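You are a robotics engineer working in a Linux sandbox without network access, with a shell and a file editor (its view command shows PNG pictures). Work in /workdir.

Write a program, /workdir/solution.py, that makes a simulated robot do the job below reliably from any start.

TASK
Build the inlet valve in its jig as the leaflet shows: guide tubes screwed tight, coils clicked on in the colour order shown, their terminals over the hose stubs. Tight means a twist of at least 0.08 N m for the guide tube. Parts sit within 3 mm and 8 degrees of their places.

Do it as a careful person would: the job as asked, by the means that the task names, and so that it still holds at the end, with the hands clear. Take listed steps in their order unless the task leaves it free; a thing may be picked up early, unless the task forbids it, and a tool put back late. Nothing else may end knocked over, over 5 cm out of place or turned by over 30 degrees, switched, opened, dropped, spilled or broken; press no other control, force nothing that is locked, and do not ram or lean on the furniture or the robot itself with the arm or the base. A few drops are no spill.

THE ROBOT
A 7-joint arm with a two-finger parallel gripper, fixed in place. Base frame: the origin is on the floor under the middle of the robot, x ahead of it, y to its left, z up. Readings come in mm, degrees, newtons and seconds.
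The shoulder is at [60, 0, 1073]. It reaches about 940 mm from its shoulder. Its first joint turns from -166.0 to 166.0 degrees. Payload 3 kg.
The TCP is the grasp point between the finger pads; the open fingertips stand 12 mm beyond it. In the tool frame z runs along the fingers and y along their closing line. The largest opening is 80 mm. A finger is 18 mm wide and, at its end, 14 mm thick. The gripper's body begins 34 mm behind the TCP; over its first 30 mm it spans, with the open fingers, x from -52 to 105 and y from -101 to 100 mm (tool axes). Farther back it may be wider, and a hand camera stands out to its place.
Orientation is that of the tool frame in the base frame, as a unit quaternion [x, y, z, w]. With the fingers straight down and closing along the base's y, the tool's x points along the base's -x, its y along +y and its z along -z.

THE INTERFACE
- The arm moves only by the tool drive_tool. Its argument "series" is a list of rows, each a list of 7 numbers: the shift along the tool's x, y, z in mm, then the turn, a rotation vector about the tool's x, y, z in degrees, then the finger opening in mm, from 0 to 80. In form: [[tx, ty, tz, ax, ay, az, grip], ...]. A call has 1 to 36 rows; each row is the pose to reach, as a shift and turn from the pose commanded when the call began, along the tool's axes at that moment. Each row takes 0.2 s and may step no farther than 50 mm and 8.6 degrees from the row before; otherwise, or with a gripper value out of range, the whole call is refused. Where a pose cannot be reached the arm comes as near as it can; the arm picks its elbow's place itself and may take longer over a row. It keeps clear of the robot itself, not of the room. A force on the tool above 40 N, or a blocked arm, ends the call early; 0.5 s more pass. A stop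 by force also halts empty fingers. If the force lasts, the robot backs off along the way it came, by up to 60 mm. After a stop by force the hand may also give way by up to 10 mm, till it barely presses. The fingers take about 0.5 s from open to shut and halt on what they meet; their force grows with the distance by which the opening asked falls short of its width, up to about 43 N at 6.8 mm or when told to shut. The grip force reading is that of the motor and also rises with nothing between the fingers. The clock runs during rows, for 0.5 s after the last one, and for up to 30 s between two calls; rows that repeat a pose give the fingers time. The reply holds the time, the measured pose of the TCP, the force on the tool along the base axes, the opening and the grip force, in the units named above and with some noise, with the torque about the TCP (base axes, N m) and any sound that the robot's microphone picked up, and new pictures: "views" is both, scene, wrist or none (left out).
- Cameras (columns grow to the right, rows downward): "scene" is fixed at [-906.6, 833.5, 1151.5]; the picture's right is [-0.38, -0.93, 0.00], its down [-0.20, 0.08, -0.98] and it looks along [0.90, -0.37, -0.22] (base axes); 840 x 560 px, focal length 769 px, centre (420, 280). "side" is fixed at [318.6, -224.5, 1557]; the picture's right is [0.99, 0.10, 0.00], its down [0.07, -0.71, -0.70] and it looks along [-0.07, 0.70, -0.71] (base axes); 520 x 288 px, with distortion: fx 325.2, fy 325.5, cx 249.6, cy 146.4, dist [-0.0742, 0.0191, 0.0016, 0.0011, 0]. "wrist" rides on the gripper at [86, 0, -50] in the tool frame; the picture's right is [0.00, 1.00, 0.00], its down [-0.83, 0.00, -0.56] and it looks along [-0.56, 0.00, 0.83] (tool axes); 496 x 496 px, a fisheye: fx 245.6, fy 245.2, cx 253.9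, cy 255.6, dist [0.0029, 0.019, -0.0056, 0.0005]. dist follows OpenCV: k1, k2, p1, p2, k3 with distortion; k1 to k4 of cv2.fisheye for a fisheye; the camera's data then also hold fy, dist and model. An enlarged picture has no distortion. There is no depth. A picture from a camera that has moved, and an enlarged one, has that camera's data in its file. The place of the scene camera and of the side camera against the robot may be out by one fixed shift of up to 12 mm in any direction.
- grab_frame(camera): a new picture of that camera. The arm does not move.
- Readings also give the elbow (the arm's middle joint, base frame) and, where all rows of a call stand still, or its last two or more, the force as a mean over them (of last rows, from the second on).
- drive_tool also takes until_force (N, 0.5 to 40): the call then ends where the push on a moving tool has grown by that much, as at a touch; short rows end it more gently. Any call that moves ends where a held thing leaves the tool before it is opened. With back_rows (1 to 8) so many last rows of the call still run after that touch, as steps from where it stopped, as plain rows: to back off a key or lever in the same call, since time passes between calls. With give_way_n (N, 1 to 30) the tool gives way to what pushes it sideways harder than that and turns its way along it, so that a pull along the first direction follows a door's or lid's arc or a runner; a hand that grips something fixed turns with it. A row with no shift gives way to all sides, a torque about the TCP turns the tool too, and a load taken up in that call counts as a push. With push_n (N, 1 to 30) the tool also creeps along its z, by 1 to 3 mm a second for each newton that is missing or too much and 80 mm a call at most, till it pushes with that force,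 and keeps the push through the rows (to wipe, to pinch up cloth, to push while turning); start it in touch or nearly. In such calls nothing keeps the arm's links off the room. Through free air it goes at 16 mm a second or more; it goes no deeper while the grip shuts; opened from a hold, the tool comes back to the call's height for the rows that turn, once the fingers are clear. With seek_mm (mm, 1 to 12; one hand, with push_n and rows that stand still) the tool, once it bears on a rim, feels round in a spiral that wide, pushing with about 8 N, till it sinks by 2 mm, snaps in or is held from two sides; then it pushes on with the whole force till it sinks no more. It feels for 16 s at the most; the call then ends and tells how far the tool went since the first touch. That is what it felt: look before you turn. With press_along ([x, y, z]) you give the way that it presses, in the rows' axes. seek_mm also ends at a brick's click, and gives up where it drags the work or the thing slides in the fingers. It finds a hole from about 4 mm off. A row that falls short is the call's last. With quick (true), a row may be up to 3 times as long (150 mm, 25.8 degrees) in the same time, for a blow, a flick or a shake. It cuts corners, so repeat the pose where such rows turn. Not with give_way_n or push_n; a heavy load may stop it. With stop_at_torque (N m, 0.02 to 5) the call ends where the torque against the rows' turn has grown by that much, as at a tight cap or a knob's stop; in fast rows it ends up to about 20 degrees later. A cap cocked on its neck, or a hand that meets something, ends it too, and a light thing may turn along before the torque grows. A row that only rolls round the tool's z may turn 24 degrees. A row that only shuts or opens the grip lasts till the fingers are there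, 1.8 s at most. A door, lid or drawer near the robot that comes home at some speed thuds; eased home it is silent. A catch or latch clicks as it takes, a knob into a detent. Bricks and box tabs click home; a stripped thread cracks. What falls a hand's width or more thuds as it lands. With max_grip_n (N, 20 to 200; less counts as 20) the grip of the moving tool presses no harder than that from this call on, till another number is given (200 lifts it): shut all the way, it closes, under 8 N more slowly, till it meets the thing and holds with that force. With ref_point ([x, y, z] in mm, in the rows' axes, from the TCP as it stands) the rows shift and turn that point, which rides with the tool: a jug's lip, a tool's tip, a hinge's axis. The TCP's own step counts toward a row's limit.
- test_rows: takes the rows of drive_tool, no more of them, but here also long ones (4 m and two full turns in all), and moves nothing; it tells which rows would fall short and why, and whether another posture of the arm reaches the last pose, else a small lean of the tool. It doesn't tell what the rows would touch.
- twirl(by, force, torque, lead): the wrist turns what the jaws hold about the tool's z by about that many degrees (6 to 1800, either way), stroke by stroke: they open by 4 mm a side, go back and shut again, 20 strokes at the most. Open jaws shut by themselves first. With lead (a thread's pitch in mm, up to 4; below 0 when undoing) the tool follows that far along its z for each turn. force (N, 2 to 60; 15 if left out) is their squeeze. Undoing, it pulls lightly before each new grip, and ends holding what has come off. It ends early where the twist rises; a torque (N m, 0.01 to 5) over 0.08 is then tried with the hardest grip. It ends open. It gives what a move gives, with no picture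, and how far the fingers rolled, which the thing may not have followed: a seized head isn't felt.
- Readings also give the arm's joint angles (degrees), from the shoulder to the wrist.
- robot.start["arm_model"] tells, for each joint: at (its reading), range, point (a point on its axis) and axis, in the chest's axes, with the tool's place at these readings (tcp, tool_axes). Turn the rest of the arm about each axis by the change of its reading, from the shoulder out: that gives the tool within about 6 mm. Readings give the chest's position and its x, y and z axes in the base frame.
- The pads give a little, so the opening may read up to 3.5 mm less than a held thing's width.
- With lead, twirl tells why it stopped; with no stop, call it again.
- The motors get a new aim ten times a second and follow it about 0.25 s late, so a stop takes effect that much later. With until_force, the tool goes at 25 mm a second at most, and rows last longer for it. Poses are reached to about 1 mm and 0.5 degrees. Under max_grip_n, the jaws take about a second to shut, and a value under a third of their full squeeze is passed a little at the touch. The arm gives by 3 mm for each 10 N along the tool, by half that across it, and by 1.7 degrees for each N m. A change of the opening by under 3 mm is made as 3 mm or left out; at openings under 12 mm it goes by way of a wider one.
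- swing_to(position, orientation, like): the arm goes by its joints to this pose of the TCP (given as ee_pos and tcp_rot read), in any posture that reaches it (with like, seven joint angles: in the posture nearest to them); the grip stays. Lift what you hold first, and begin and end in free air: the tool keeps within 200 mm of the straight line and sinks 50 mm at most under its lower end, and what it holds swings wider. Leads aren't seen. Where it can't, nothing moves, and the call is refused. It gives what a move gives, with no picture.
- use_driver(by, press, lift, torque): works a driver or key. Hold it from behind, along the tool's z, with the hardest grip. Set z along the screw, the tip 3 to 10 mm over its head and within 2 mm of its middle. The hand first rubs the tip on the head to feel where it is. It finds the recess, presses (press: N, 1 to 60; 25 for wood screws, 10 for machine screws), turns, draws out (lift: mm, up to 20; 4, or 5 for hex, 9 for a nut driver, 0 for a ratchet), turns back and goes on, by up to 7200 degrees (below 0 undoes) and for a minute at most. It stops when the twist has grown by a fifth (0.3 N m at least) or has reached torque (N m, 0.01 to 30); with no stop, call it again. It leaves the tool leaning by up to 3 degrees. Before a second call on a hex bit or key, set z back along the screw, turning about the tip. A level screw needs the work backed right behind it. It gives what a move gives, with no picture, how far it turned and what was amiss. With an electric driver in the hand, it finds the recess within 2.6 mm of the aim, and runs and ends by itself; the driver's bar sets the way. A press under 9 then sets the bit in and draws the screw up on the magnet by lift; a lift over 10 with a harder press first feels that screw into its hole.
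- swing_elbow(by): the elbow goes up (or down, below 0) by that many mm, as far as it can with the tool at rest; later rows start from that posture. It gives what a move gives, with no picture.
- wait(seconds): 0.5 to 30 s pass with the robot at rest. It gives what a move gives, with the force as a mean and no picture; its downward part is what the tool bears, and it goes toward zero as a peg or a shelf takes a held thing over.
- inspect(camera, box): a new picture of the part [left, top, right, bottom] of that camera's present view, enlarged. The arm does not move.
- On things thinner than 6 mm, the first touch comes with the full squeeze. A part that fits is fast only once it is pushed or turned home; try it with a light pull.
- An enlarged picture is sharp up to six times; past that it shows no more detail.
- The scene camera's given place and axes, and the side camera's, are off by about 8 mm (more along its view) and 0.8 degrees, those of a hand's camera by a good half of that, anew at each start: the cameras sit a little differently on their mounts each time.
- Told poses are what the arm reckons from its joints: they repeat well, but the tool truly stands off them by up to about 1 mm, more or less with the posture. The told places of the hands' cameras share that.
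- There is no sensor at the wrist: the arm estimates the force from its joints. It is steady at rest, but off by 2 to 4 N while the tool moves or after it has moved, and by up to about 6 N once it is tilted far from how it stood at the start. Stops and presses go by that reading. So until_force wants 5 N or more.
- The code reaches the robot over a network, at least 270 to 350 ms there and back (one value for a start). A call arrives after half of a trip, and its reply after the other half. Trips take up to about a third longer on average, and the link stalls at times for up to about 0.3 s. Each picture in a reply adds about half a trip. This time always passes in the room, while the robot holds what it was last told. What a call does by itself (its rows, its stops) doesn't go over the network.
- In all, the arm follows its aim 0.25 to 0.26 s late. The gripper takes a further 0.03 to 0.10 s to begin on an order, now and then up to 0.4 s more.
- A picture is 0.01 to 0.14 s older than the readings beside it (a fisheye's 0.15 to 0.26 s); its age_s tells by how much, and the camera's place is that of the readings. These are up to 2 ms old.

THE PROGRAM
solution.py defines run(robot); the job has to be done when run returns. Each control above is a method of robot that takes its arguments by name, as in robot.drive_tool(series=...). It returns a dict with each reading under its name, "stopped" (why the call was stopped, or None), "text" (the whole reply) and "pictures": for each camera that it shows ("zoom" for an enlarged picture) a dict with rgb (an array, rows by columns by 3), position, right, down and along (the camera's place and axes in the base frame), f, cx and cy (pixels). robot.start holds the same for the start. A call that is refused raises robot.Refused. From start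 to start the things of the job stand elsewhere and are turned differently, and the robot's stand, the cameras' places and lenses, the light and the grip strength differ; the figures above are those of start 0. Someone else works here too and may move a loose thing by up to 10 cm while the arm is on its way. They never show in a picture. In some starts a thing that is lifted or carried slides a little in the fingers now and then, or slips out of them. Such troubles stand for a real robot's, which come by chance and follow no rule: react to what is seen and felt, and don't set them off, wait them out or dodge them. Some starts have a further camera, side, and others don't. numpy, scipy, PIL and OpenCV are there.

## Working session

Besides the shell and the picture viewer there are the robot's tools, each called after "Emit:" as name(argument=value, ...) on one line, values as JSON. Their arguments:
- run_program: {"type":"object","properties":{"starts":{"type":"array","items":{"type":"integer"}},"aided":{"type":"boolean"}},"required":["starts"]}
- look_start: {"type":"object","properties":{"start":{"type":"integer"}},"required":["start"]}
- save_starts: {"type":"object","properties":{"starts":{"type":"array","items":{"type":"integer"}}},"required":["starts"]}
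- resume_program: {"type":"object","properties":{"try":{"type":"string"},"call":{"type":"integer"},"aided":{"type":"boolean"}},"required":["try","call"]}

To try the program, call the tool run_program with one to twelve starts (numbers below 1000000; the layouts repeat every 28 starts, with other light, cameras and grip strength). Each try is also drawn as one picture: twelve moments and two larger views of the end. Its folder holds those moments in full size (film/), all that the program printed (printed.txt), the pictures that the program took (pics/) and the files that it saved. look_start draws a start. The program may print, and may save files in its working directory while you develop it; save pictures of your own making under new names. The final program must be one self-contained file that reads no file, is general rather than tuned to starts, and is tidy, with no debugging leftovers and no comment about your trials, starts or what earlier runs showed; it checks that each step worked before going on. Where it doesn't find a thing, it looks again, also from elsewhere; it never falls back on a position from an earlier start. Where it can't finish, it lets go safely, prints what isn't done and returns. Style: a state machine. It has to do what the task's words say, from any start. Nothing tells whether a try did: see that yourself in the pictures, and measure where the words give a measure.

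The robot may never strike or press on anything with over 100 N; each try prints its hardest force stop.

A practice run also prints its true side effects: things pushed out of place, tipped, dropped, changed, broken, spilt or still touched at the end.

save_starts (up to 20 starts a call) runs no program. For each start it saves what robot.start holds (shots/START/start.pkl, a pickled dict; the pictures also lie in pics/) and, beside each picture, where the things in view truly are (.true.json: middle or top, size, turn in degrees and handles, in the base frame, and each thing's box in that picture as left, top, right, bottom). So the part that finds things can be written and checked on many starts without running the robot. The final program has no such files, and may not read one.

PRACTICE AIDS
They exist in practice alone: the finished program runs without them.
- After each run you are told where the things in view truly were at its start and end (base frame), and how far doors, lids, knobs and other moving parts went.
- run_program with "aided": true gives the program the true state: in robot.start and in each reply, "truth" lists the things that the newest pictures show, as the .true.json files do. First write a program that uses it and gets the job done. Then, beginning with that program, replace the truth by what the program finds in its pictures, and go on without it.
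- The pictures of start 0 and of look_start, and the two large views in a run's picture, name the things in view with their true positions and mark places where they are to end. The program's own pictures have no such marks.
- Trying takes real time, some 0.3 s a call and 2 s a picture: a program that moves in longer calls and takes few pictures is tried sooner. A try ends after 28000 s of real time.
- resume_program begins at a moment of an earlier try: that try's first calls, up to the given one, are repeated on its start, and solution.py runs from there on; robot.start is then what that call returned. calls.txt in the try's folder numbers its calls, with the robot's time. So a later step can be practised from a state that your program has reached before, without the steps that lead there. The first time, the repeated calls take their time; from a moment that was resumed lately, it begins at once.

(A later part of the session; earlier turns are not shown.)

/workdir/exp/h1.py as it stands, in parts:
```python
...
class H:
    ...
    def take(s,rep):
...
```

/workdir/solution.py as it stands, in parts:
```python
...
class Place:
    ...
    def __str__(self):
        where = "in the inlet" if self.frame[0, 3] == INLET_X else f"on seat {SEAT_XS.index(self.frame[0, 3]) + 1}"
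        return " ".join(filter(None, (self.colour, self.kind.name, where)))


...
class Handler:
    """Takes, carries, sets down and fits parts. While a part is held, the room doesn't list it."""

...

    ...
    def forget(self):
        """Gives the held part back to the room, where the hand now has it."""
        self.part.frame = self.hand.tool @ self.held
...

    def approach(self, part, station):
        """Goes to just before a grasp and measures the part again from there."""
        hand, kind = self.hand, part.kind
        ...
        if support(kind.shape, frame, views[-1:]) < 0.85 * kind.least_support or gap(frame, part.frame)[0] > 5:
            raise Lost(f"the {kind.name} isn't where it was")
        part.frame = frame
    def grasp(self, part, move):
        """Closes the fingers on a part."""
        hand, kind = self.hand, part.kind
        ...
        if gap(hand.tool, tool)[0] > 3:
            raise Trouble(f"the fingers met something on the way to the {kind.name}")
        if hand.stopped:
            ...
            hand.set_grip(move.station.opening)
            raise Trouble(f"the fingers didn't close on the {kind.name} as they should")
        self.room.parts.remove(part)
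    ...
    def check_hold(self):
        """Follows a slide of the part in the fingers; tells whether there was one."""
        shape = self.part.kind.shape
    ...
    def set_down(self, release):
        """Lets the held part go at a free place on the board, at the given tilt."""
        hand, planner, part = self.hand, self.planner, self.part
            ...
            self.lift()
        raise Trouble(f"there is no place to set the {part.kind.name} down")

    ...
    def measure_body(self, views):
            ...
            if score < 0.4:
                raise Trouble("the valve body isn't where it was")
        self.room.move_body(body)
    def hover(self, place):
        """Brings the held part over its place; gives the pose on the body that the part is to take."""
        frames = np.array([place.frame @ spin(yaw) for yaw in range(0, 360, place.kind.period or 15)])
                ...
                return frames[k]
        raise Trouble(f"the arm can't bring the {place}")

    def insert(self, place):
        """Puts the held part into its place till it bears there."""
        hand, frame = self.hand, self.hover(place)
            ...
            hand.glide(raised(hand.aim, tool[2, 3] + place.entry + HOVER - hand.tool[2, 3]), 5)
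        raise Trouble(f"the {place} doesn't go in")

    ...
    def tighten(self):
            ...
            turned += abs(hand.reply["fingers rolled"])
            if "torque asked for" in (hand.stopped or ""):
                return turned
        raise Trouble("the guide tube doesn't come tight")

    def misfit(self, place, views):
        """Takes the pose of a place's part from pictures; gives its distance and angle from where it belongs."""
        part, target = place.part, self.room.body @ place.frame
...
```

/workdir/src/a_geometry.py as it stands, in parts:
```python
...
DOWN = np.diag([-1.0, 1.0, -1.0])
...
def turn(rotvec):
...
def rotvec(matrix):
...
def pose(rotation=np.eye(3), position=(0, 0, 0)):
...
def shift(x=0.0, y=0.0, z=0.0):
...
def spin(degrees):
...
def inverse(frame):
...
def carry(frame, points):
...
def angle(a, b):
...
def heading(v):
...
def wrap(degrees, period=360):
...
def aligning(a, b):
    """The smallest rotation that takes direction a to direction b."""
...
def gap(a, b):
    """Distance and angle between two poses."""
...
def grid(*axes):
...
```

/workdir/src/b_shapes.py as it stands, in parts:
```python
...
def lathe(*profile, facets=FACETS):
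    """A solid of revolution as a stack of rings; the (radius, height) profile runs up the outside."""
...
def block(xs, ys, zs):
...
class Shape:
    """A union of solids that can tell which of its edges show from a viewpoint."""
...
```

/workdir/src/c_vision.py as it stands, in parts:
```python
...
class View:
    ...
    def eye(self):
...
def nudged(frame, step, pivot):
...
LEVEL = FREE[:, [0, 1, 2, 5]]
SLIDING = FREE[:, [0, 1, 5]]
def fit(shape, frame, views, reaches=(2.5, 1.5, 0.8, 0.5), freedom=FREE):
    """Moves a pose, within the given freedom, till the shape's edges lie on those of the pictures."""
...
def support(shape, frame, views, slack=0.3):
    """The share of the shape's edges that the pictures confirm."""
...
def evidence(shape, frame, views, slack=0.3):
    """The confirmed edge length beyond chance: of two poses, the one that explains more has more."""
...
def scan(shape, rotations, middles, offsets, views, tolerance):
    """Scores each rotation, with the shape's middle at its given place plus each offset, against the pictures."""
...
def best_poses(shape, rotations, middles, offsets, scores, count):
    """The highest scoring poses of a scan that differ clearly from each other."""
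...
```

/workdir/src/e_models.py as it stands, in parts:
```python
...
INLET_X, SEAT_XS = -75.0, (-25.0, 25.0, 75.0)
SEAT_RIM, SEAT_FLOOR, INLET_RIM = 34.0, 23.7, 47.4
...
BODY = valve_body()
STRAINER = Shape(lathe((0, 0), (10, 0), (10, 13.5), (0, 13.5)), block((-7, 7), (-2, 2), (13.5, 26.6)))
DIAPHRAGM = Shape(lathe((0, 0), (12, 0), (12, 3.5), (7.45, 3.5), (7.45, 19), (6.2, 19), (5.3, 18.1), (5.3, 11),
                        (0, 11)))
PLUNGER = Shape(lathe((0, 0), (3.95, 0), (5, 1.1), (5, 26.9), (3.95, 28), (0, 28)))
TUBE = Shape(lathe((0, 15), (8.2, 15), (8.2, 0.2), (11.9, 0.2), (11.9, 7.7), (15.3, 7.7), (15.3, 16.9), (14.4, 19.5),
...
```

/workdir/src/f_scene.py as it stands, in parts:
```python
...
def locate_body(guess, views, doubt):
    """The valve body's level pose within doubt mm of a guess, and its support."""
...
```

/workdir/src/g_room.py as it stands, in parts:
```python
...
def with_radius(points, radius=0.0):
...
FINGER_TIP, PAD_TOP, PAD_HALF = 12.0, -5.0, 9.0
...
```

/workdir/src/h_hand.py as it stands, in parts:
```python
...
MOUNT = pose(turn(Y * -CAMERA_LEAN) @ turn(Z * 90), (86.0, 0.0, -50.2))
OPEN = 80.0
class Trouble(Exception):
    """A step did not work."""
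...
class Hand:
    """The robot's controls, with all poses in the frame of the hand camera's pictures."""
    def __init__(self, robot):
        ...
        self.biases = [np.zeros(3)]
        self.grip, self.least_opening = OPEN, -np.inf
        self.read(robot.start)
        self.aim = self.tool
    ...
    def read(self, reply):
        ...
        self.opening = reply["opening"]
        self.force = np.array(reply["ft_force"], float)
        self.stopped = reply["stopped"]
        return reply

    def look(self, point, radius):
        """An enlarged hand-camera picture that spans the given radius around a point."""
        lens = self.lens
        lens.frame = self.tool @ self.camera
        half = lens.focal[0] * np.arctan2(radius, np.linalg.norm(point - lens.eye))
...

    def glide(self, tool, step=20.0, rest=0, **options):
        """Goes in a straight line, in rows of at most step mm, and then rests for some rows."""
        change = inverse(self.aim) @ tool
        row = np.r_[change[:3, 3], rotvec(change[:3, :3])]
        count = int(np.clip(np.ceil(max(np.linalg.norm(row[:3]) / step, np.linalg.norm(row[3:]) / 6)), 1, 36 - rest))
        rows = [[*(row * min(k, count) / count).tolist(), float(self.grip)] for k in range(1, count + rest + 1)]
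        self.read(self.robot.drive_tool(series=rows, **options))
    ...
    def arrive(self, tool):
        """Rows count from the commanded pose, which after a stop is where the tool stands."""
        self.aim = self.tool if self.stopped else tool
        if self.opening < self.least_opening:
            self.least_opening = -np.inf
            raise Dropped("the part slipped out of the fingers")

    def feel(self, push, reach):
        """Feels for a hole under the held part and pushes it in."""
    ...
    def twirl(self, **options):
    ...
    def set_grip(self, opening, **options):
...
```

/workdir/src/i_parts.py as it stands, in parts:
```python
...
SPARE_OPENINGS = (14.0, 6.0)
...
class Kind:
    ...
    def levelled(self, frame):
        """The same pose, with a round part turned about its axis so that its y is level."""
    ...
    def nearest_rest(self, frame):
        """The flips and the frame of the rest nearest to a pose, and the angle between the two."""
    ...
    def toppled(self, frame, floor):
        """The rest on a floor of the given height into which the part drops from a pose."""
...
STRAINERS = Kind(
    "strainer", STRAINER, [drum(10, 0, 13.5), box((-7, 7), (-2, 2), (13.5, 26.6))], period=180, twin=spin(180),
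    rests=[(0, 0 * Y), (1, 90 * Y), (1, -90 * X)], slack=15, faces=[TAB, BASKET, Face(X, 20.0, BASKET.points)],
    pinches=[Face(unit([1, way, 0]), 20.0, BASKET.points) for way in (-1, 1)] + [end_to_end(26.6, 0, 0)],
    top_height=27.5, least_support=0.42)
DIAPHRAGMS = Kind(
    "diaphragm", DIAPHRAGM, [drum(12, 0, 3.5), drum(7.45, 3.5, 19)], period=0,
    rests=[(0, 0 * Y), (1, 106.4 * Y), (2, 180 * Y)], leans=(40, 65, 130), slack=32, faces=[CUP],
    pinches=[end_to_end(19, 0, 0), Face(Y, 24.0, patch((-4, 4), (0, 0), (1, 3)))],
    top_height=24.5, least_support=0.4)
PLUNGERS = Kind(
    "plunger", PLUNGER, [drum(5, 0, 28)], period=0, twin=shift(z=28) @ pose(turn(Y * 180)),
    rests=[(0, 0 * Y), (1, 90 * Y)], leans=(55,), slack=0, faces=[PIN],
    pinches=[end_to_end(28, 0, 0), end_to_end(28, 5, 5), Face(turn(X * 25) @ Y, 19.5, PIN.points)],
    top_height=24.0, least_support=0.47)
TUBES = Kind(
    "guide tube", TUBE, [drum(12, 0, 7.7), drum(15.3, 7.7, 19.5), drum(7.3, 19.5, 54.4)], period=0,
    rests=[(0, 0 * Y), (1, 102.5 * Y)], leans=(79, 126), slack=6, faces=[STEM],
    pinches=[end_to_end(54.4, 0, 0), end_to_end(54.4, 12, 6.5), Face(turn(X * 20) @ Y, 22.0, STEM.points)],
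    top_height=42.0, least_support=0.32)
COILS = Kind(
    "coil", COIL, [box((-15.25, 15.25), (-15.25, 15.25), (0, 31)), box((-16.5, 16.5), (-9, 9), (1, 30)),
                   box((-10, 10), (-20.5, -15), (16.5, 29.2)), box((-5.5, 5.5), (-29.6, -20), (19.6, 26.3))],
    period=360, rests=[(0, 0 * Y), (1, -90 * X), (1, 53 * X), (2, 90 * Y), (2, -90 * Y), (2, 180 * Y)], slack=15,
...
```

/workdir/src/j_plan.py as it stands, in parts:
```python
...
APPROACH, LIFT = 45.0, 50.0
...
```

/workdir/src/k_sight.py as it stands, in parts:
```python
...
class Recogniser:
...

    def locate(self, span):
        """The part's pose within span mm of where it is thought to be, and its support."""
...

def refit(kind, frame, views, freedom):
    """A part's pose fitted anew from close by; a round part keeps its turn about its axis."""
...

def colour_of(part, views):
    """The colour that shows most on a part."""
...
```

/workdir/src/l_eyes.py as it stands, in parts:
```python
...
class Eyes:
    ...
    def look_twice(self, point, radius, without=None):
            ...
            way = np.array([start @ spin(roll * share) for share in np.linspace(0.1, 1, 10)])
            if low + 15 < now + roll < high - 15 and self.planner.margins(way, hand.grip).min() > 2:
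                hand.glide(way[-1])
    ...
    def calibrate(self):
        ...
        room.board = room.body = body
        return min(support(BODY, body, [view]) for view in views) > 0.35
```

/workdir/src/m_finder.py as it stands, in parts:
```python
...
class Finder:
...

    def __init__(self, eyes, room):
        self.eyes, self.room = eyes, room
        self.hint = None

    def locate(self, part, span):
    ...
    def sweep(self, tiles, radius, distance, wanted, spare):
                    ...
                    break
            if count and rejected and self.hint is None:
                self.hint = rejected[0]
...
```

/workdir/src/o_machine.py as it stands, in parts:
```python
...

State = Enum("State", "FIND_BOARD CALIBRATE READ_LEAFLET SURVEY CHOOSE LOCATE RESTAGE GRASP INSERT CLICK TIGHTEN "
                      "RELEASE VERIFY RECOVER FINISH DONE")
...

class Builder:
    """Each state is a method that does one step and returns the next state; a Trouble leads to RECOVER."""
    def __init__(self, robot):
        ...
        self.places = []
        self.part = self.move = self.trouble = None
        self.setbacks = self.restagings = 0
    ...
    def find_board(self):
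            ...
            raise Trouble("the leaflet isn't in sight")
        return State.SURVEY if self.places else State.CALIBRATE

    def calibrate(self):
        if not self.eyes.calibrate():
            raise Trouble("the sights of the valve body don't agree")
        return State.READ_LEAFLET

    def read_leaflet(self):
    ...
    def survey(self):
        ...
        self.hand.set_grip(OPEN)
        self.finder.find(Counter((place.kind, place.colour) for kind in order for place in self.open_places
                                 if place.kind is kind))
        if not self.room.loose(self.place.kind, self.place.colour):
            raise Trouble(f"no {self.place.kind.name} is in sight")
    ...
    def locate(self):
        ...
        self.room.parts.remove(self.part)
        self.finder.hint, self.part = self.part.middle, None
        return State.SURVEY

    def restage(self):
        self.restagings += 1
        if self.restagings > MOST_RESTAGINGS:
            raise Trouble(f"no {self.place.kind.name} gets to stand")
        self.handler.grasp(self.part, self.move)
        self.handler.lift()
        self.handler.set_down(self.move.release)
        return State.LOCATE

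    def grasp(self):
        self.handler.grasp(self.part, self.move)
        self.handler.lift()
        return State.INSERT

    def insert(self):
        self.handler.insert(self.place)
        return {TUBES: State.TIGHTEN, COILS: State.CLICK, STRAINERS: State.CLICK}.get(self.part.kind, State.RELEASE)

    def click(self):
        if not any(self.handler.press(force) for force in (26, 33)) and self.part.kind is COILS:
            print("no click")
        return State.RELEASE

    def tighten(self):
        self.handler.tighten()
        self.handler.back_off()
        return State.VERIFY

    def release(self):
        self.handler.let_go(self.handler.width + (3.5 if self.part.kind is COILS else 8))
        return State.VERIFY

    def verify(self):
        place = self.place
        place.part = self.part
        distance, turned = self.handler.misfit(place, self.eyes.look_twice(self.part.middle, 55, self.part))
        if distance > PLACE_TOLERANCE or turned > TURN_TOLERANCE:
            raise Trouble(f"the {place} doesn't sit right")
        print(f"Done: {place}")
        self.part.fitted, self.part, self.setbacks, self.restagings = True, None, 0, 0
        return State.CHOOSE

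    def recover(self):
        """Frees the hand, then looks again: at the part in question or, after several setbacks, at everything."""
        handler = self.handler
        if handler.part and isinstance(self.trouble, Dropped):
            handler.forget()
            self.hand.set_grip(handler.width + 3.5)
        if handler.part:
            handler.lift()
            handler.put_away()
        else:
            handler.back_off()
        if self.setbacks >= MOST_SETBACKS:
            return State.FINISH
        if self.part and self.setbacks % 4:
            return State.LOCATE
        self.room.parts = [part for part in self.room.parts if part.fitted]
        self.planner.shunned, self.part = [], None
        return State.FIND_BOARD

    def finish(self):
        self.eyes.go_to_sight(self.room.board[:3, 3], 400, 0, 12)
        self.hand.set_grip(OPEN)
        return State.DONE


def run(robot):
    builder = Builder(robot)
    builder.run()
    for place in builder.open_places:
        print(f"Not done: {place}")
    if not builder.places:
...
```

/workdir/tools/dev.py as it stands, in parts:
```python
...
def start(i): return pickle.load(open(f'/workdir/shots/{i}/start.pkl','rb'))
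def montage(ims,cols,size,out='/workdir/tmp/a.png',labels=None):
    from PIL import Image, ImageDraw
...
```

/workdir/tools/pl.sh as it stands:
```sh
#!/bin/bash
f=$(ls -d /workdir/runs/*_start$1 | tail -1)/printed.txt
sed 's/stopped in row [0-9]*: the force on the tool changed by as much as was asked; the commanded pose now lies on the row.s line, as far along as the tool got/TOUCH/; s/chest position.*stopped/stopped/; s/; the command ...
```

```bash
cd /workdir && cat > tmp/e1.py <<'EOF'
import sys; sys.path.insert(0,'tmp')
from sub import *
sub('e_models.py','''STRAINER = Shape(lathe((0, 0), (10, 0), (10, 13.5), (0, 13.5)), block((-7, 7), (-2, 2), (13.5, 26.6)))
DIAPHRAGM = Shape(lathe((0, 0), (12, 0), (12, 3.5), (7.45, 3.5), (7.45, 19), (6.2, 19), (5.3, 18.1), (5.3, 11),
                        (0, 11)))
PLUNGER = Shape(lathe((0, 0), (3.95, 0), (5, 1.1), (5, 26.9), (3.95, 28), (0, 28)))''',
'''STRAINER = Shape(lathe((0, 0), (8.8, 0), (9.9, 1.2), (9.9, 14), (0, 14)), block((-7.2, 7.2), (-2, 2), (14, 26.4)))
DIAPHRAGM = Shape(lathe((0, 0), (11.1, 0), (11.9, 0.8), (11.9, 3.6), (7.45, 3.6), (7.45, 18.7), (7.15, 19), (6.25, 19),
                        (5.3, 18.1), (5.3, 11.2), (0, 11.2)))
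PLUNGER = Shape(lathe((0, 0), (3.85, 0), (5, 1.1), (5, 26.9), (3.85, 28), (0, 28)))''')

sub('h_hand.py','''        self.grip, self.least_opening = OPEN, -np.inf
''','''        self.grip, self.least_opening, self.sounds = OPEN, -np.inf, []
''')
sub('h_hand.py','''        self.force = np.array(reply["ft_force"], float)
        self.stopped = reply["stopped"]
        return reply
''','''        self.stopped = reply["stopped"]
        if reply.get("heard"):
            self.sounds.append(reply["heard"])
''')
sub('h_hand.py','''        """An enlarged hand-camera picture that spans the given radius around a point."""
        lens = self.lens
''','''        """An enlarged hand-camera picture that spans the given radius around a point, taken at rest."""
        if self.reading is not None:
            self.read(self.robot.wait(seconds=0.5))
            self.check_grip()
        lens = self.lens
''')
sub('h_hand.py','''        self.aim = self.tool if self.stopped else tool
        if self.opening''','''        self.aim = self.tool if self.stopped else tool
        self.check_grip()

    def check_grip(self):
        if self.opening''')
sub('h_hand.py','''    def glide(self, tool, step=20.0, rest=0, **options):
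        """Goes in a straight line, in rows of at most step mm, and then rests for some rows."""''','''    def glide(self, tool, step=20.0, **options):
        """Goes in a straight line, in rows of at most step mm."""''')
sub('h_hand.py','''1, 36 - rest))
        rows = [[*(row * min(k, count) / count).tolist(), float(self.grip)] for k in range(1, count + rest + 1)]''','''1, 36))
        rows = [[*(row * k / count).tolist(), float(self.grip)] for k in range(1, count + 1)]''')

sub('l_eyes.py','self.planner.margins(way, hand.grip).min() > 2','self.planner.margins(way, hand.opening).min() > 2')
sub('l_eyes.py','''        return min(support(BODY, body, [view]) for view in views) > 0.35
''','''        return min(support(BODY, body, [view]) for view in views) > 0.35

    def centre_camera(self):
        """Refines the calibration for close work: as the hand rolls about its axis, the body must seem to stay put."""
        hand, room, planner = self.hand, self.room, self.planner
        for height in (90, 120, 150, 180):
            tools = np.array([room.body @ spin(yaw) @ pose(DOWN, Z * height) for yaw in range(0, 360, 15)])
            if planner.margins(tools, hand.opening).min() > 2:
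                break
        postures, costs = planner.reach(tools)
        k = (costs + np.abs(postures[:, 6] - (hand.kinematics.low[6] + hand.kinematics.high[6]) / 2) / 10).argmin()
        planner.travel(tools[k], postures[k])
        rows, places = [], []
        for roll in (-135, -45, 45, 135):
            hand.glide(tools[k] @ spin(roll))
            body = fit(BODY, room.body, [self.look(carry(room.body, Z * SEAT_RIM), 80)], (2, 1.2, 0.7, 0.5), LEVEL)
            rows.append(np.c_[np.eye(2), -hand.tool[:2, :2]])
            places.append(body[:2, 3])
        off = np.linalg.lstsq(np.concatenate(rows), np.concatenate(places), rcond=None)[0][2:]
        hand.correction = inverse(MOUNT) @ shift(*off) @ hand.camera
''')

between('k_sight.py','def refit(','def colour_of','''def refit(kind, frame, views):
    """A part's pose fitted anew from close by, at the same tilt; a round part keeps its turn about its axis."""
    shape, steps = kind.shape, np.arange(-6, 6.1, 0.75)
    rotations = turn(np.arange(-12, 13, 3)[:, None] * Z) @ frame[:3, :3]
    middles, offsets = np.tile(carry(frame, shape.middle), (len(rotations), 1)), grid(steps, steps, [0])
    starts = [frame] + best_poses(shape, rotations, middles, offsets,
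                                  scan(shape, rotations, middles, offsets, views, 0.7), 1)
    fits = [fit(shape, start, views, (2, 1.2, 0.7, 0.5), LEVEL if len(views) > 1 else SLIDING) for start in starts]
    best = max(fits, key=lambda fitted: evidence(shape, fitted, views))
    return best if kind.period else pose(aligning(frame[:3, 2], best[:3, 2]) @ frame[:3, :3], best[:3, 3])


def refit_in_hand(shape, frame, tool, views):
    """The pose of a held part that may have slid along the fingers and turned between their pads."""
    pivot, across, along = carry(tool, Z * (FINGER_TIP + PAD_TOP) / 2), tool[:3, 1], tool[:3, 2]
    turned = np.array([nudged(frame, np.r_[0, 0, 0, across * by], pivot) for by in range(-60, 61, 3)])
    rotations, middles = turned[:, :3, :3], turned[:, :3, :3] @ shape.middle + turned[:, :3, 3]
    offsets = np.arange(-10, 16, 0.7)[:, None] * along
    starts = [frame] + best_poses(shape, rotations, middles, offsets,
                                  scan(shape, rotations, middles, offsets, views, 0.6), 3)
    levers = [np.radians(np.cross(across, carry(start, shape.middle) - pivot)) for start in starts]
    fits = [fit(shape, start, views, (1.2, 0.7, 0.5), np.c_[np.r_[along, 0, 0, 0], np.r_[lever, across]])
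            for start, lever in zip(starts, levers)]
    return max(fits, key=lambda fitted: evidence(shape, fitted, views) * (1.2 if fitted is fits[0] else 1))


''')

between('m_finder.py','    def __init__(self, eyes, room):','    def locate','''    def __init__(self, eyes, room):
        self.eyes, self.room = eyes, room

''')
between('m_finder.py','            if count and rejected and self.hint is None:',None,'''
    def sweeps(self, hint):
        """Sweeps of rising thoroughness, beginning where a missing part was last thought to be, if anywhere."""
        middle = np.zeros(3)
        if hint is not None:
            middle = carry(inverse(self.room.board), hint) * [1, 1, 0]
            yield middle[None], 150, 340, 3
        yield WIDE_TILES, 150, 340, 7
        tiles = CLOSE_TILES[[not self.room.occupied(point + 80 * Z) for point in carry(self.room.board, CLOSE_TILES)]]
        for group in np.array_split(tiles[np.argsort(np.linalg.norm(tiles - middle, axis=1))], 5):
            yield group, 105, 250, 3

    def find(self, needed, hint):
        """Searches till the room knows as many loose parts as needed of each kind and colour."""
        for tiles, radius, distance, spare in self.sweeps(hint):
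            missing = +Counter({sort: count - len(self.room.loose(*sort)) for sort, count in needed.items()})
            if not missing:
                break
            self.sweep(tiles, radius, distance, missing, spare)


''')
EOF
python3 tmp/e1.py && cat > src/n_skills.py <<'EOF'
# ---------------------------------------------------------------------------------------------------------------------
# Handling parts
# ---------------------------------------------------------------------------------------------------------------------

TOUCH, HOVER = 6.0, 18.0
TIGHT_TORQUE, THREAD_PITCH, THREAD_RUN = 0.13, 1.5, 4.7
PLACE_TOLERANCE, TURN_TOLERANCE = 2.2, 5.0


@dataclass(eq=False)
class Place:
    """Where a part belongs: its pose on the body, and how high over that it enters, is past all rims and bears."""
    kind: Kind
    colour: str
    frame: np.ndarray
    entry: float
    inside: float = 4.0
    bearing: float = 0.0
    part: Part = None

    def __str__(self):
        where = "in the inlet" if self.frame[0, 3] == INLET_X else f"on seat {SEAT_XS.index(self.frame[0, 3]) + 1}"
        return " ".join(filter(None, (self.colour, self.kind.name, where)))


def leaflet_steps(colours):
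    return [Place(STRAINERS, "yellow", shift(INLET_X, 0, 33.8), 14),
            *(Place(DIAPHRAGMS, None, shift(x, 0, 23.0), 12) for x in SEAT_XS),
            *(Place(PLUNGERS, None, shift(x, 0, 34.0), 10) for x in SEAT_XS),
            *(Place(TUBES, None, shift(x, 0, 26.8), 38, THREAD_RUN + 1.8, THREAD_RUN) for x in SEAT_XS),
            *(Place(COILS, colour, shift(x, 0, 46.0), 36, 5.0, 1.0) for x, colour in zip(SEAT_XS, colours))]


class Handler:
    """Takes, carries, sets down and fits parts. While a part is held, the room doesn't list it."""

    def __init__(self, hand, room, planner, eyes):
        self.hand, self.room, self.planner, self.eyes = hand, room, planner, eyes
        self.part = self.held = None
        self.width = 0.0

    def hold(self, held):
        self.held = held
        self.planner.load = with_radius(carry(held, self.part.kind.shape.corners[::4]))

    def forget(self):
        """Gives the held part back to the room, where the hand now has it."""
        self.part.frame = self.hand.tool @ self.held
        self.room.parts.append(self.part)
        self.part, self.planner.load, self.hand.least_opening = None, np.zeros((0, 4)), -np.inf

    def approach(self, part, station):
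        """Goes to just before a grasp and measures the part again from there."""
        kind = part.kind
        self.hand.set_grip(station.opening)
        self.planner.travel(backed(station.tool, APPROACH), station.posture)
        views = self.eyes.look_twice(part.middle, kind.shape.radius + 12, part)
        frame = refit(kind, part.frame, views)
        if support(kind.shape, frame, views[-1:]) < 0.85 * kind.least_support:
            raise Trouble(f"the {kind.name} isn't where it was")
        part.frame = frame

    def grasp(self, part, move):
        """Closes the fingers on a part."""
        hand, kind, opening = self.hand, part.kind, move.station.opening
        part.frame, grip = move.frame, inverse(move.frame) @ move.station.tool
        self.approach(part, move.station)
        tool = part.frame @ grip
        if gap(tool, move.station.tool)[0] > 2.5 and self.planner.margins(tool[None], opening, part)[0] < -0.8:
            raise Trouble(f"the {kind.name} has shifted to where this grip has no room")
        hand.glide(backed(tool, APPROACH - 10))
        hand.glide(backed(tool, 5), 5, until_force=10)
        if not hand.stopped:
            hand.glide(tool, 1.5, until_force=TOUCH)
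        if gap(hand.tool, tool)[0] > 3:
            raise Trouble(f"the fingers met something on the way to the {kind.name}")
        if hand.stopped:
            hand.glide(backed(hand.tool, 0.6))
        hand.set_grip(0, max_grip_n=45)
        if not 0.45 * move.width < hand.opening < move.width + 2:
            hand.set_grip(opening)
            raise Trouble(f"the fingers didn't close on the {kind.name} as they should")
        self.room.parts.remove(part)
        self.part, self.width = part, hand.opening + 0.6
        self.hold(shift(*(inverse(hand.tool) @ tool)[:3, 3] * [1, 0, 1]) @ inverse(grip))
        hand.least_opening = 0.4 * hand.opening

    def lift(self, height=LIFT):
        """Raises the held part; tells whether it came free."""
        start = self.hand.aim
        self.hand.glide(raised(start, height), 5, until_force=12)
        return self.hand.tool[2, 3] > start[2, 3] + 0.6 * height

    def check_hold(self):
        """Follows a slide of the part in the fingers; tells whether there was one."""
        hand, kind = self.hand, self.part.kind
        views = [self.eyes.look(carry(hand.tool @ self.held, kind.shape.middle), kind.shape.radius + 14)]
        frame = refit_in_hand(kind.shape, hand.tool @ self.held, hand.tool, views)
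        if support(kind.shape, frame, views) < 0.6 * kind.least_support:
            hand.glide(hand.aim)
            raise Trouble(f"the {kind.name} doesn't show in the fingers as it should")
        distance, turned = gap(np.eye(4), inverse(hand.tool) @ frame @ inverse(self.held))
        slid = distance > 1.3 or turned > 6
        if slid:
            self.hold(inverse(hand.tool) @ frame)
        return slid

    def let_go(self, opening):
        self.forget()
        self.hand.set_grip(opening)
        self.back_off()

    def back_off(self):
        self.hand.glide(backed(self.hand.aim, APPROACH), 10, until_force=15)

    def set_down(self, release):
        """Lets the held part go at a free place on the board, at the given tilt."""
        hand, planner, part = self.hand, self.planner, self.part
        for _ in range(5):
            stations = [station for _, station in planner.put_downs(part, self.held, self.width, release)]
            if not stations:
                break
            station = planner.promising(part, self.held, stations)
            try:
                planner.travel(raised(station.tool, LIFT), station.posture)
            except NoWay:
                continue
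            target = station.tool @ self.held
            slid = self.check_hold()
            tool = target @ inverse(self.held)
            if slid and (gap(tool, station.tool)[1] > 10 or planner.margins(tool[None], station.opening)[0] < -0.8):
                continue
            hand.glide(raised(tool, LIFT - 10))
            hand.glide(raised(tool, 5), 5, until_force=8)
            if not hand.stopped:
                hand.glide(raised(tool, -5), 1, until_force=5)
            if hand.tool[2, 3] < tool[2, 3] + 8:
                self.let_go(station.opening)
                part.frame = part.kind.toppled(part.frame, self.room.board[2, 3])
                return
            planner.taken_spots.append(target[:3, 3])
            self.lift()
        raise Trouble(f"there is no place to set the {part.kind.name} down")

    def put_away(self):
        """Sets the held part down in any way, standing if it nearly does."""
        hand, kind = self.hand, self.part.kind
        frame = kind.levelled(hand.tool @ self.held)
        _, rest, off = kind.nearest_rest(frame)
        for release in [rest] * (off < 45) + [kind.resting(frame[:3, :3])]:
            try:
                return self.set_down(release)
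            except Dropped:
                raise
            except Trouble as trouble:
                print(f"Setting down: {trouble}")
        hand.glide(raised(hand.aim, self.room.floor(hand.tool[:3, 3]) - hand.tool[2, 3]), 5, until_force=TOUCH)
        self.let_go(self.width + SPARE_OPENINGS[-1])

    def measure_body(self, views):
        body = fit(BODY, self.room.body, views, (2, 1.2, 0.7, 0.5), LEVEL)
        if support(BODY, body, views) < 0.3:
            body, score = locate_body(self.room.body, views, 12)
            if score < 0.3:
                raise Trouble("the valve body isn't where it was")
        self.room.move_body(body)

    def hover(self, place):
        """Brings the held part over its place; gives the pose on the body that the part is to take."""
        frames = np.array([place.frame @ spin(yaw) for yaw in range(0, 360, place.kind.period or 15)])
        for _ in range(4):
            tools = self.room.body @ frames @ inverse(self.held)
            postures, costs = self.planner.reach(tools)
            costs += tightness(self.planner.margins(tools, self.width + 3) + 2)
            k = costs.argmin()
            if np.isinf(costs[k]):
                break
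            with suppress(NoWay):
                self.planner.travel(raised(tools[k], place.entry + HOVER), postures[k])
                return frames[k]
        raise Trouble(f"the arm can't bring the {place}")

    def insert(self, place):
        """Puts the held part into its place till it bears there."""
        hand, kind, frame = self.hand, place.kind, self.hover(place)
        for _ in range(3):
            views = self.eyes.look_twice(carry(self.room.body @ frame, [0, 0, -10]), 70)
            for view in views:
                view.blockers.append((kind.shape, view.told @ inverse(MOUNT) @ self.held))
            self.measure_body(views)
            self.check_hold()
            if angle(self.held[:3, 2], -Z) > 12 or abs(inverse(self.held)[2, 3] - kind.top_height) > 7:
                raise Trouble(f"the {kind.name} has slid too far in the fingers")
            tool = self.room.body @ frame @ inverse(self.held)
            hand.sounds.clear()
            hand.glide(raised(tool, place.entry + 5), 5, until_force=10)
            hand.glide(raised(tool, place.bearing - 1.5), 2, until_force=TOUCH + 1)
            if hand.tool[2, 3] - tool[2, 3] > place.inside - 0.7:
                hand.feel(10, 3)
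            if hand.tool[2, 3] - tool[2, 3] < place.inside:
                return
            hand.glide(raised(hand.aim, tool[2, 3] + place.entry + HOVER - hand.tool[2, 3]), 5)
        raise Trouble(f"the {place} doesn't go in")

    def straighten(self, place):
        """Turns a held part that sits in its place to the heading that it should have."""
        tool = self.hand.aim
        off = heading((inverse(self.room.body @ place.frame) @ tool @ self.held)[:3, 0])
        self.hand.glide(tool @ spin(wrap(off, place.kind.period)))

    def press(self, force):
        """Pushes the held part home."""
        self.hand.glide(raised(self.hand.aim, -0.6 * force), 1.0, until_force=force)

    def tighten(self):
        """Screws the held tube in till the twist reaches the torque."""
        hand = self.hand
        hand.glide(raised(hand.tool, -1.5), 1.0, until_force=TOUCH)
        self.forget()
        for _ in range(3):
            hand.twirl(by=720, force=15, torque=TIGHT_TORQUE, lead=THREAD_PITCH)
            if "torque asked for" in (hand.stopped or ""):
                return
        raise Trouble("the guide tube doesn't come tight")

    def unscrew(self):
        """Undoes the held tube and lets it go."""
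        self.forget()
        self.hand.twirl(by=-1440, force=40, lead=-THREAD_PITCH)
        self.hand.set_grip(self.width + 8)
        self.back_off()

    def misfit(self, place, views):
        """Takes the pose of a place's part from pictures; gives its distance and angle from where it belongs."""
        self.measure_body(views)
        part, target = place.part, self.room.body @ place.frame
        frame = Recogniser(part, views, self.room).polished(target)
        if support(part.kind.shape, frame, views) < 0.85 * part.kind.least_support:
            return np.inf, np.inf
        part.frame = frame
        distance, turned = gap(frame, target)
        return distance, turned if part.kind.period else angle(frame[:3, 2], Z)


EOF
cat > exp/e12.py <<'EOF'

_steps=leaflet_steps
def leaflet_steps(c):
    s=_steps(c); return [s[1],s[4],s[7],s[10]]
def info(b,tag): print('  >>',tag,(inverse(b.room.body)@b.hand.tool)[:3,3],round(heading((inverse(b.room.body)@b.hand.tool)[:3,0]),1),b.hand.reply['ft_force'],b.hand.reply['torque'],b.hand.reply['opening'],b.hand.stopped)
def truth(b):
    r=b.hand.robot.grab_frame(camera='wrist')
    for t in r['truth']['things'] if isinstance(r['truth'],dict) else r['truth']:
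        p=carry(inverse(b.room.body),t['centre'])
        if abs(p[0])<60 and abs(p[1])<30: print('     truth',t['name'],p.round(1),t.get('yaw'))
_ins=Handler.insert
def ins(self,place):
    _ins(self,place)
    if place.kind is DIAPHRAGMS:
        b=CTX['b']; info(b,'in'); self.press(33); info(b,'pressed'); print(self.hand.sounds)
Handler.insert=ins
_fin=Builder.finish
def fin(self):
    h=self.handler; hand=self.hand; part=self.places[-1].part
    truth(self); h.grasp(part,self.planner.top_grasp(part)); T=hand.aim; info(self,'grasped')
    hand.glide(T@spin(10),stop_at_torque=0.3); info(self,'turned'); truth(self)
    hand.glide(T,stop_at_torque=0.3); info(self,'back'); truth(self)
    for f in (8,12,18,26):
        hand.glide(raised(T,12),1.5,until_force=f); info(self,f'pull {f}'); truth(self); hand.glide(T,2,until_force=10)
    h.let_go(h.width+3.5); truth(self)
    return _fin(self)
Builder.finish=fin
_ver=Builder.verify; ONCE=[]
def ver(self):
    if self.part.kind is TUBES and not ONCE:
        ONCE.append(1); h=self.handler; hand=self.hand; part=self.part; part.frame=self.room.body@self.place.frame
        truth(self); h.grasp(part,self.planner.top_grasp(part)); T=hand.aim; info(self,'grasped')
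        print('free',h.lift()); info(self,'pull'); truth(self)
        h.unscrew(); truth(self)
        return State.LOCATE
    return _ver(self)
Builder.verify=ver
_tw=Hand.twirl
def tw(self,**k):
    _tw(self,**k); print('   TWIRL',k,self.reply['text'][-330:].replace('\n',' | '),self.reply['torque'])
Hand.twirl=tw
EOF
python3 - <<'EOF'
import sys; sys.path.insert(0,'/workdir/tmp')
from sub import *
between('o_machine.py','State = Enum','class Builder','''State = Enum("State", "FIND_BOARD CALIBRATE READ_LEAFLET SURVEY CHOOSE LOCATE RESTAGE GRASP INSERT PRESS CLICK TIGHTEN "
                      "RELEASE VERIFY RECOVER FINISH DONE")
MOST_SETBACKS, MOST_RESTAGINGS = 10, 14
OTHER_SIDES = (0, 25, -25)


''')
sub('o_machine.py','self.part = self.move = self.trouble = None','self.part = self.move = self.trouble = self.hint = None')
sub('o_machine.py','''        return State.SURVEY if self.places else State.CALIBRATE''','''        return State.SURVEY if self.places else State.CALIBRATE''')
sub('o_machine.py','''don't agree")
''','''don't agree")
        self.eyes.centre_camera()
''')
sub('o_machine.py','''        self.finder.find(Counter((place.kind, place.colour) for kind in order for place in self.open_places
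                                 if place.kind is kind))
''','''        self.finder.find(Counter((place.kind, place.colour) for kind in order for place in self.open_places
                                 if place.kind is kind), self.hint)
''')
sub('o_machine.py','self.finder.hint, self.part = self.part.middle, None','self.hint, self.part = self.part.middle, None')
between('o_machine.py','    def restage(self):','    def tighten(self):','''    def restage(self):
        self.restagings += 1
        if self.restagings > MOST_RESTAGINGS:
            raise Trouble(f"no {self.place.kind.name} gets to stand")
        self.handler.grasp(self.part, self.move)
        if not self.handler.lift():
            raise Trouble(f"the {self.part.kind.name} doesn't come free")
        self.handler.set_down(self.move.release)
        return State.LOCATE

    def grasp(self):
        """Takes up a standing part. One that is already fast on the valve is undone or put right there."""
        self.handler.grasp(self.part, self.move)
        if self.handler.lift():
            return State.INSERT
        if self.part.kind is TUBES:
            self.handler.unscrew()
            return State.LOCATE
        if self.part.kind is COILS:
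            self.handler.straighten(self.place)
            return State.CLICK
        raise Trouble(f"the {self.part.kind.name} doesn't come free")

    def insert(self):
        self.handler.insert(self.place)
        return {STRAINERS: State.PRESS, TUBES: State.TIGHTEN, COILS: State.CLICK}.get(self.part.kind, State.RELEASE)

    def press(self):
        self.handler.press(15)
        return State.RELEASE

    def click(self):
        """Presses the coil on till it is heard to click or, failing that, holds against a light pull."""
        for force in (26, 33):
            self.handler.press(force)
            if self.hand.sounds:
                return State.RELEASE
        if self.handler.lift(10):
            raise Trouble(f"the {self.place} doesn't click on")
        return State.RELEASE

''')
between('o_machine.py','    def recover(self):','    def finish','''    def recover(self):
        """Frees the hand, then looks again: at the part in question or, after several setbacks, at everything."""
        handler, room = self.handler, self.room
        if not handler.part:
            handler.back_off()
        elif isinstance(self.trouble, Dropped):
            handler.forget()
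            self.hand.set_grip(handler.width + 3.5)
            handler.back_off()
            self.part.frame = self.landing(self.part)
        elif handler.lift():
            handler.put_away()
        else:
            handler.let_go(handler.width + 3.5)
        if self.setbacks >= MOST_SETBACKS:
            return State.FINISH
        if self.part and self.setbacks % 4:
            return State.LOCATE
        room.parts = [part for part in room.parts if part.fitted or gap(part.frame, room.body)[0] < 100]
        self.planner.shunned, self.part = [], None
        return State.FIND_BOARD

    def landing(self, part):
        """Where a part that fell is likely to be: in its place if it was over that, else on what lies under it."""
        target = self.room.body @ self.place.frame
        if np.linalg.norm((part.frame - target)[:2, 3]) < 12:
            return pose(part.frame[:3, :3], target[:3, 3] + Z * self.place.bearing)
        return part.kind.toppled(part.frame, self.room.floor(part.middle))

''')
EOF
cat > exp/dbg.py <<'EOF'


# ------------------------------------------------------------------ development logging
import pickle,time,traceback,sys,builtins
np.set_printoptions(precision=2,suppress=True,linewidth=170)
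LOG=[]; CTX={'state':'','b':None}; _out=open('log.txt','w'); EVENTS=[]
def print(*a,**k):
    builtins.print(*a,**k,file=_out,flush=True)
    s=str(a[0])
    if s.split(':')[0] in State.__members__ or s.startswith('Not done'): EVENTS.append(s[:70])
def _t():
    b=CTX['b']; return f"[{b.hand.reply['t']:.0f}]" if b else ''
def _b(p): return carry(inverse(CTX['b'].room.board),p).round(1)
def _things(r):
    t=r.get('truth') or []
    return t['things'] if isinstance(t,dict) else t
TRUE={}
_look=Hand.look
def look(self,point,radius):
    v=_look(self,point,radius); b=CTX['b']
    names=[f.name for f in traceback.extract_stack()[:-1]]
    LOG.append(dict(tag=CTX['state']+':'+'/'.join(n for n in names[-5:] if n not in ('look','w','views','<genexpr>','run','state')),T=self.tool,rgb=cv2.imencode('.jpg',v.rgb,[1,97])[1],told=v.told,f=v.focal[0],c=v.centre,opening=self.opening,point=np.array(point),t=self.reply['t'],truth=TRUE.get('last'),
        corr=self.correction,body=b.room.body,board=b.room.board,leaflet=b.room.leaflet,parts=[(p.kind.name,p.frame,p.fitted,p is b.part) for p in b.room.parts],held=(b.handler.part.kind.name,b.handler.held,None) if b.handler.part else None))
    return v
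Hand.look=look
def wrap_(cls,name,after):
    f=getattr(cls,name)
    def w(self,*a,**k):
        pre=after(self,None,a,k,True); r=f(self,*a,**k); after(self,(r,pre),a,k,False); return r
    setattr(cls,name,w)
def _read(self,reply,_f=Hand.read):
    _f(self,reply)
    if CTX['b'] and (reply['stopped'] or reply.get('heard')): print('     ',_t(),'stop:',reply['stopped'],'| heard',reply.get('heard'),'F',np.array(reply['ft_force']),'at',_b(self.tool[:3,3]),'open',self.opening,{k:v for k,v in reply.items() if k in('fingers rolled','strokes')})
Hand.read=_read
def a_loc(s,r,a,k,pre):
    p=a[0]
    if pre: return p.middle
    print('   locate',p.colour or '',p.kind.name,_b(r[1]),'->',r[0],_b(p.middle) if r[0] else '','tilt',round(angle(p.frame[:3,2],Z)),'sup',CTX.pop('sups',None),f'#{len(LOG)}')
wrap_(Finder,'locate',a_loc)
wrap_(Recogniser,'locate',lambda s,r,a,k,pre: None if pre else CTX.setdefault('sups',[]).append(round(float(r[0][1]),2)))
wrap_(Finder,'sweep',lambda s,r,a,k,pre: print('  sweep',len(a[0]),a[0][0],[(kd.name,c,n) for (kd,c),n in a[3].items()]) if pre else None)
_refit=refit
def refit(kind,frame,views):
    F=_refit(kind,frame,views); print('   refit',len(views),F[:3,3]-frame[:3,3],round(gap(F,frame)[1],1),np.array([support(kind.shape,F,[v]) for v in views]),f'#{len(LOG)}'); return F
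_rih=refit_in_hand
def refit_in_hand(shape,frame,tool,views):
    F=_rih(shape,frame,tool,views); D=inverse(tool)@F@inverse(frame)@tool
    print('   in hand',round(D[2,3],1),round(rotvec(D[:3,:3])[1],1),'sup',round(support(shape,F,views),2),'open',CTX['b'].hand.opening,f'#{len(LOG)}'); return F
wrap_(Handler,'check_hold',lambda s,r,a,k,pre: None if pre or not r[0] else (print('   SLID'),EVENTS.append('slid')))
def a_body(s,r,a,k,pre):
    if pre: return s.room.body
    d=inverse(r[1])@s.room.body; print('   body',d[:3,3],round(heading(d[:3,0]),2),round(support(BODY,s.room.body,a[0]),2),len(a[0]),f'#{len(LOG)}')
wrap_(Handler,'measure_body',a_body)
wrap_(Eyes,'centre_camera',lambda s,r,a,k,pre: s.hand.camera if pre else print('   centred by',(s.hand.camera-r[1])[:3,3]))
def a_ins(s,r,a,k,pre):
    if pre: return
    d=inverse(s.room.body@a[0].frame)@s.hand.tool@s.held; print('   inserted',d[:3,3],'F',s.hand.reply['ft_force'])
wrap_(Handler,'insert',a_ins)
def a_press(s,r,a,k,pre):
    if not pre: print('   pressed',a[0],(inverse(s.room.body)@s.hand.tool@s.held)[:3,3],s.hand.sounds)
wrap_(Handler,'press',a_press)
wrap_(Hand,'feel',lambda s,r,a,k,pre: (print('   FEEL from',_b(s.tool[:3,3])),CTX.__setitem__('feels',CTX.get('feels',0)+1)) if pre else print('   FEEL to',_b(s.tool[:3,3])))
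def a_mis(s,r,a,k,pre):
    if pre: return
    p=a[0].part; d=inverse(s.room.body@a[0].frame)@p.frame; print('   misfit',np.round(r[0],1),d[:3,3],rotvec(d[:3,:3]).round(1),len(a[1]),'sup',round(support(p.kind.shape,p.frame,a[1]),2))
wrap_(Handler,'misfit',a_mis)
wrap_(Hand,'swing',lambda s,r,a,k,pre: None if pre or r[0] else print('   swing refused'))
for _s in State:
    if _s is not State.DONE:
        def _mk(n):
            f=getattr(Builder,n.lower())
            def state(self):
                CTX['b']=self; CTX['state']=n; x=''
                if n in('RESTAGE','GRASP'):
                    mv=self.move; x=f"{self.part.kind.name} {_b(self.part.middle)} tilt {angle(mv.frame[:3,2],Z):.0f} lean {angle(mv.station.tool[:3,2],-Z):.0f} w {mv.width:.0f}"+(f" to tilt {angle(mv.release[:3,2],Z):.0f}" if mv.release is not None else '')
                if n not in('CHOOSE','RELEASE','VERIFY','INSERT','LOCATE'): print(_t(),n,x,f'(real {time.time()-T0:.0f})')
                return f(self)
            setattr(Builder,n.lower(),state)
        _mk(_s.name)
class Spy:
    def __init__(s,r): s.r=r
    def __getattr__(s,n): return getattr(s.r,n)
    def inspect(s,**k):
        r=s.r.inspect(**k); TRUE['last']=_things(r); return r
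T0=time.time(); _run=run
def run(robot):
    try: _run(Spy(robot))
    except Exception: print(traceback.format_exc()); raise
    finally:
        pickle.dump(LOG,open('log.pkl','wb'))
        ev=[e for e in EVENTS if not e.startswith('Not done')]; nd=[e for e in EVENTS if e.startswith('Not done')]
        builtins.print('real',round(time.time()-T0),'pics',len(LOG),'feels',CTX.get('feels',0),'not done',len(nd),nd[:1],ev[:8],len(ev))
EOF
sed -i 's#/printed.txt#/log.txt#' tools/pl.sh; tools/mk.sh z exp/dbg.py exp/e12.py
```

```text
2455 solution.py
```

Emit:
run_program(starts=[86], aided=true)

```text
start 86: the program crashed; ended at 1215 s after 685 calls; force stops 0; side effects: valve body was pushed out of place; picture: runs/022_start86/film.png
truly, at the start (base frame, mm): diaphragm middle [383.0, 291.0, 764.0], turned 121.0 degrees; plunger middle [587.0, 528.0, 768.0], turned -57.0 degrees; diaphragm middle [570.0, 354.0, 764.0], turned -148.0 degrees; plunger middle [400.0, 460.0, 768.0], turned 97.0 degrees; diaphragm middle [505.0, 615.0, 750.0], turned 86.0 degrees; plunger middle [392.0, 336.0, 768.0], turned 2.0 degrees; inlet strainer middle [352.0, 162.0, 753.0], turned -42.0 degrees; guide tube middle [471.0, 5.0, 767.0], turned -158.0 degrees; red coil middle [569.0, 227.0, 769.0], turned 21.0 degrees; guide tube middle [498.0, -139.0, 753.0], turned -167.0 degrees; blue coil middle [370.0, -21.0, 769.0], turned -103.0 degrees; guide tube middle [393.0, 105.0, 767.0], turned 5.0 degrees; green coil middle [414.0, 398.0, 769.0], turned 62.0 degrees
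truly, at the end (base frame, mm): diaphragm middle [510.0, 294.0, 807.0], turned -28.0 degrees; plunger middle [587.0, 528.0, 768.0], turned -57.0 degrees; diaphragm middle [570.0, 354.0, 764.0], turned -148.0 degrees; plunger middle [400.0, 460.0, 768.0], turned 97.0 degrees; diaphragm middle [505.0, 615.0, 750.0], turned 86.0 degrees; plunger middle [509.0, 297.0, 822.0], turned -129.0 degrees; inlet strainer middle [352.0, 162.0, 753.0], turned -42.0 degrees; guide tube middle [509.0, 297.0, 829.0], turned 177.0 degrees; red coil middle [569.0, 227.0, 770.0], turned 21.0 degrees; guide tube middle [498.0, -139.0, 753.0], turned -167.0 degrees; blue coil middle [370.0, -21.0, 769.0], turned -104.0 degrees; guide tube middle [605.0, 331.0, 767.0], turned 129.0 degrees; green coil middle [414.0, 398.0, 769.0], turned 62.0 degrees; inlet valve body middle [496.0, 313.0, 794.0], turned 146.0 degrees; inlet valve board middle [500.0, 250.0, 751.0], turned -90.0 degrees; inlet valve leaflet middle [768.0, 317.0, 873.0], turned -92.0 degrees
truly, parts that move: orange gun brake knob turns from 0 (shut) to 180 (open) degrees: 0 at the start, 0 to 0 on the way, 0 at the end; orange gun hub turns from 0 (shut) to 360 (open) degrees: -0 at the start, -0 to -0 on the way, -0 at the end
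real 670 pics 192 feels 0 not done 0 [] ['RESTAGE: the fingers met something on the way to the guide tube', "RESTAGE: the guide tube isn't where it was", "INSERT: the valve body isn't where it was", "RESTAGE: the guide tube isn't where it was", "FIND_BOARD: the valve body isn't in sight", "FIND_BOARD: the valve body isn't in sight", "FIND_BOARD: the valve body isn't in sight", "FIND_BOARD: the valve body isn't in sight"] 10
Traceback (most recent call last):
  File "solution.py", line 2409, in run
    try: _run(Spy(robot))
         ~~~~^^^^^^^^^^^^
  File "solution.py", line 2318, in run
    builder.run()
    ~~~~~~~~~~~^^
  File "solution.py", line 2158, in run
    state = getattr(self, state.name.lower())()
  File "solution.py", line 2434, in fin
    truth(self); h.grasp(part,self.planner.top_grasp(part)); T=hand.aim; info(self,'grasped')
                              ~~~~~~~~~~~~~~~~~~~~~~^^^^^^
  File "solution.py", line 1316, in top_grasp
    grips, frame = part.kind.top_grips, part.kind.twins(part.frame)[0]
                   ^^^^^^^^^
AttributeError: 'NoneType' object has no attribute 'kind'
```

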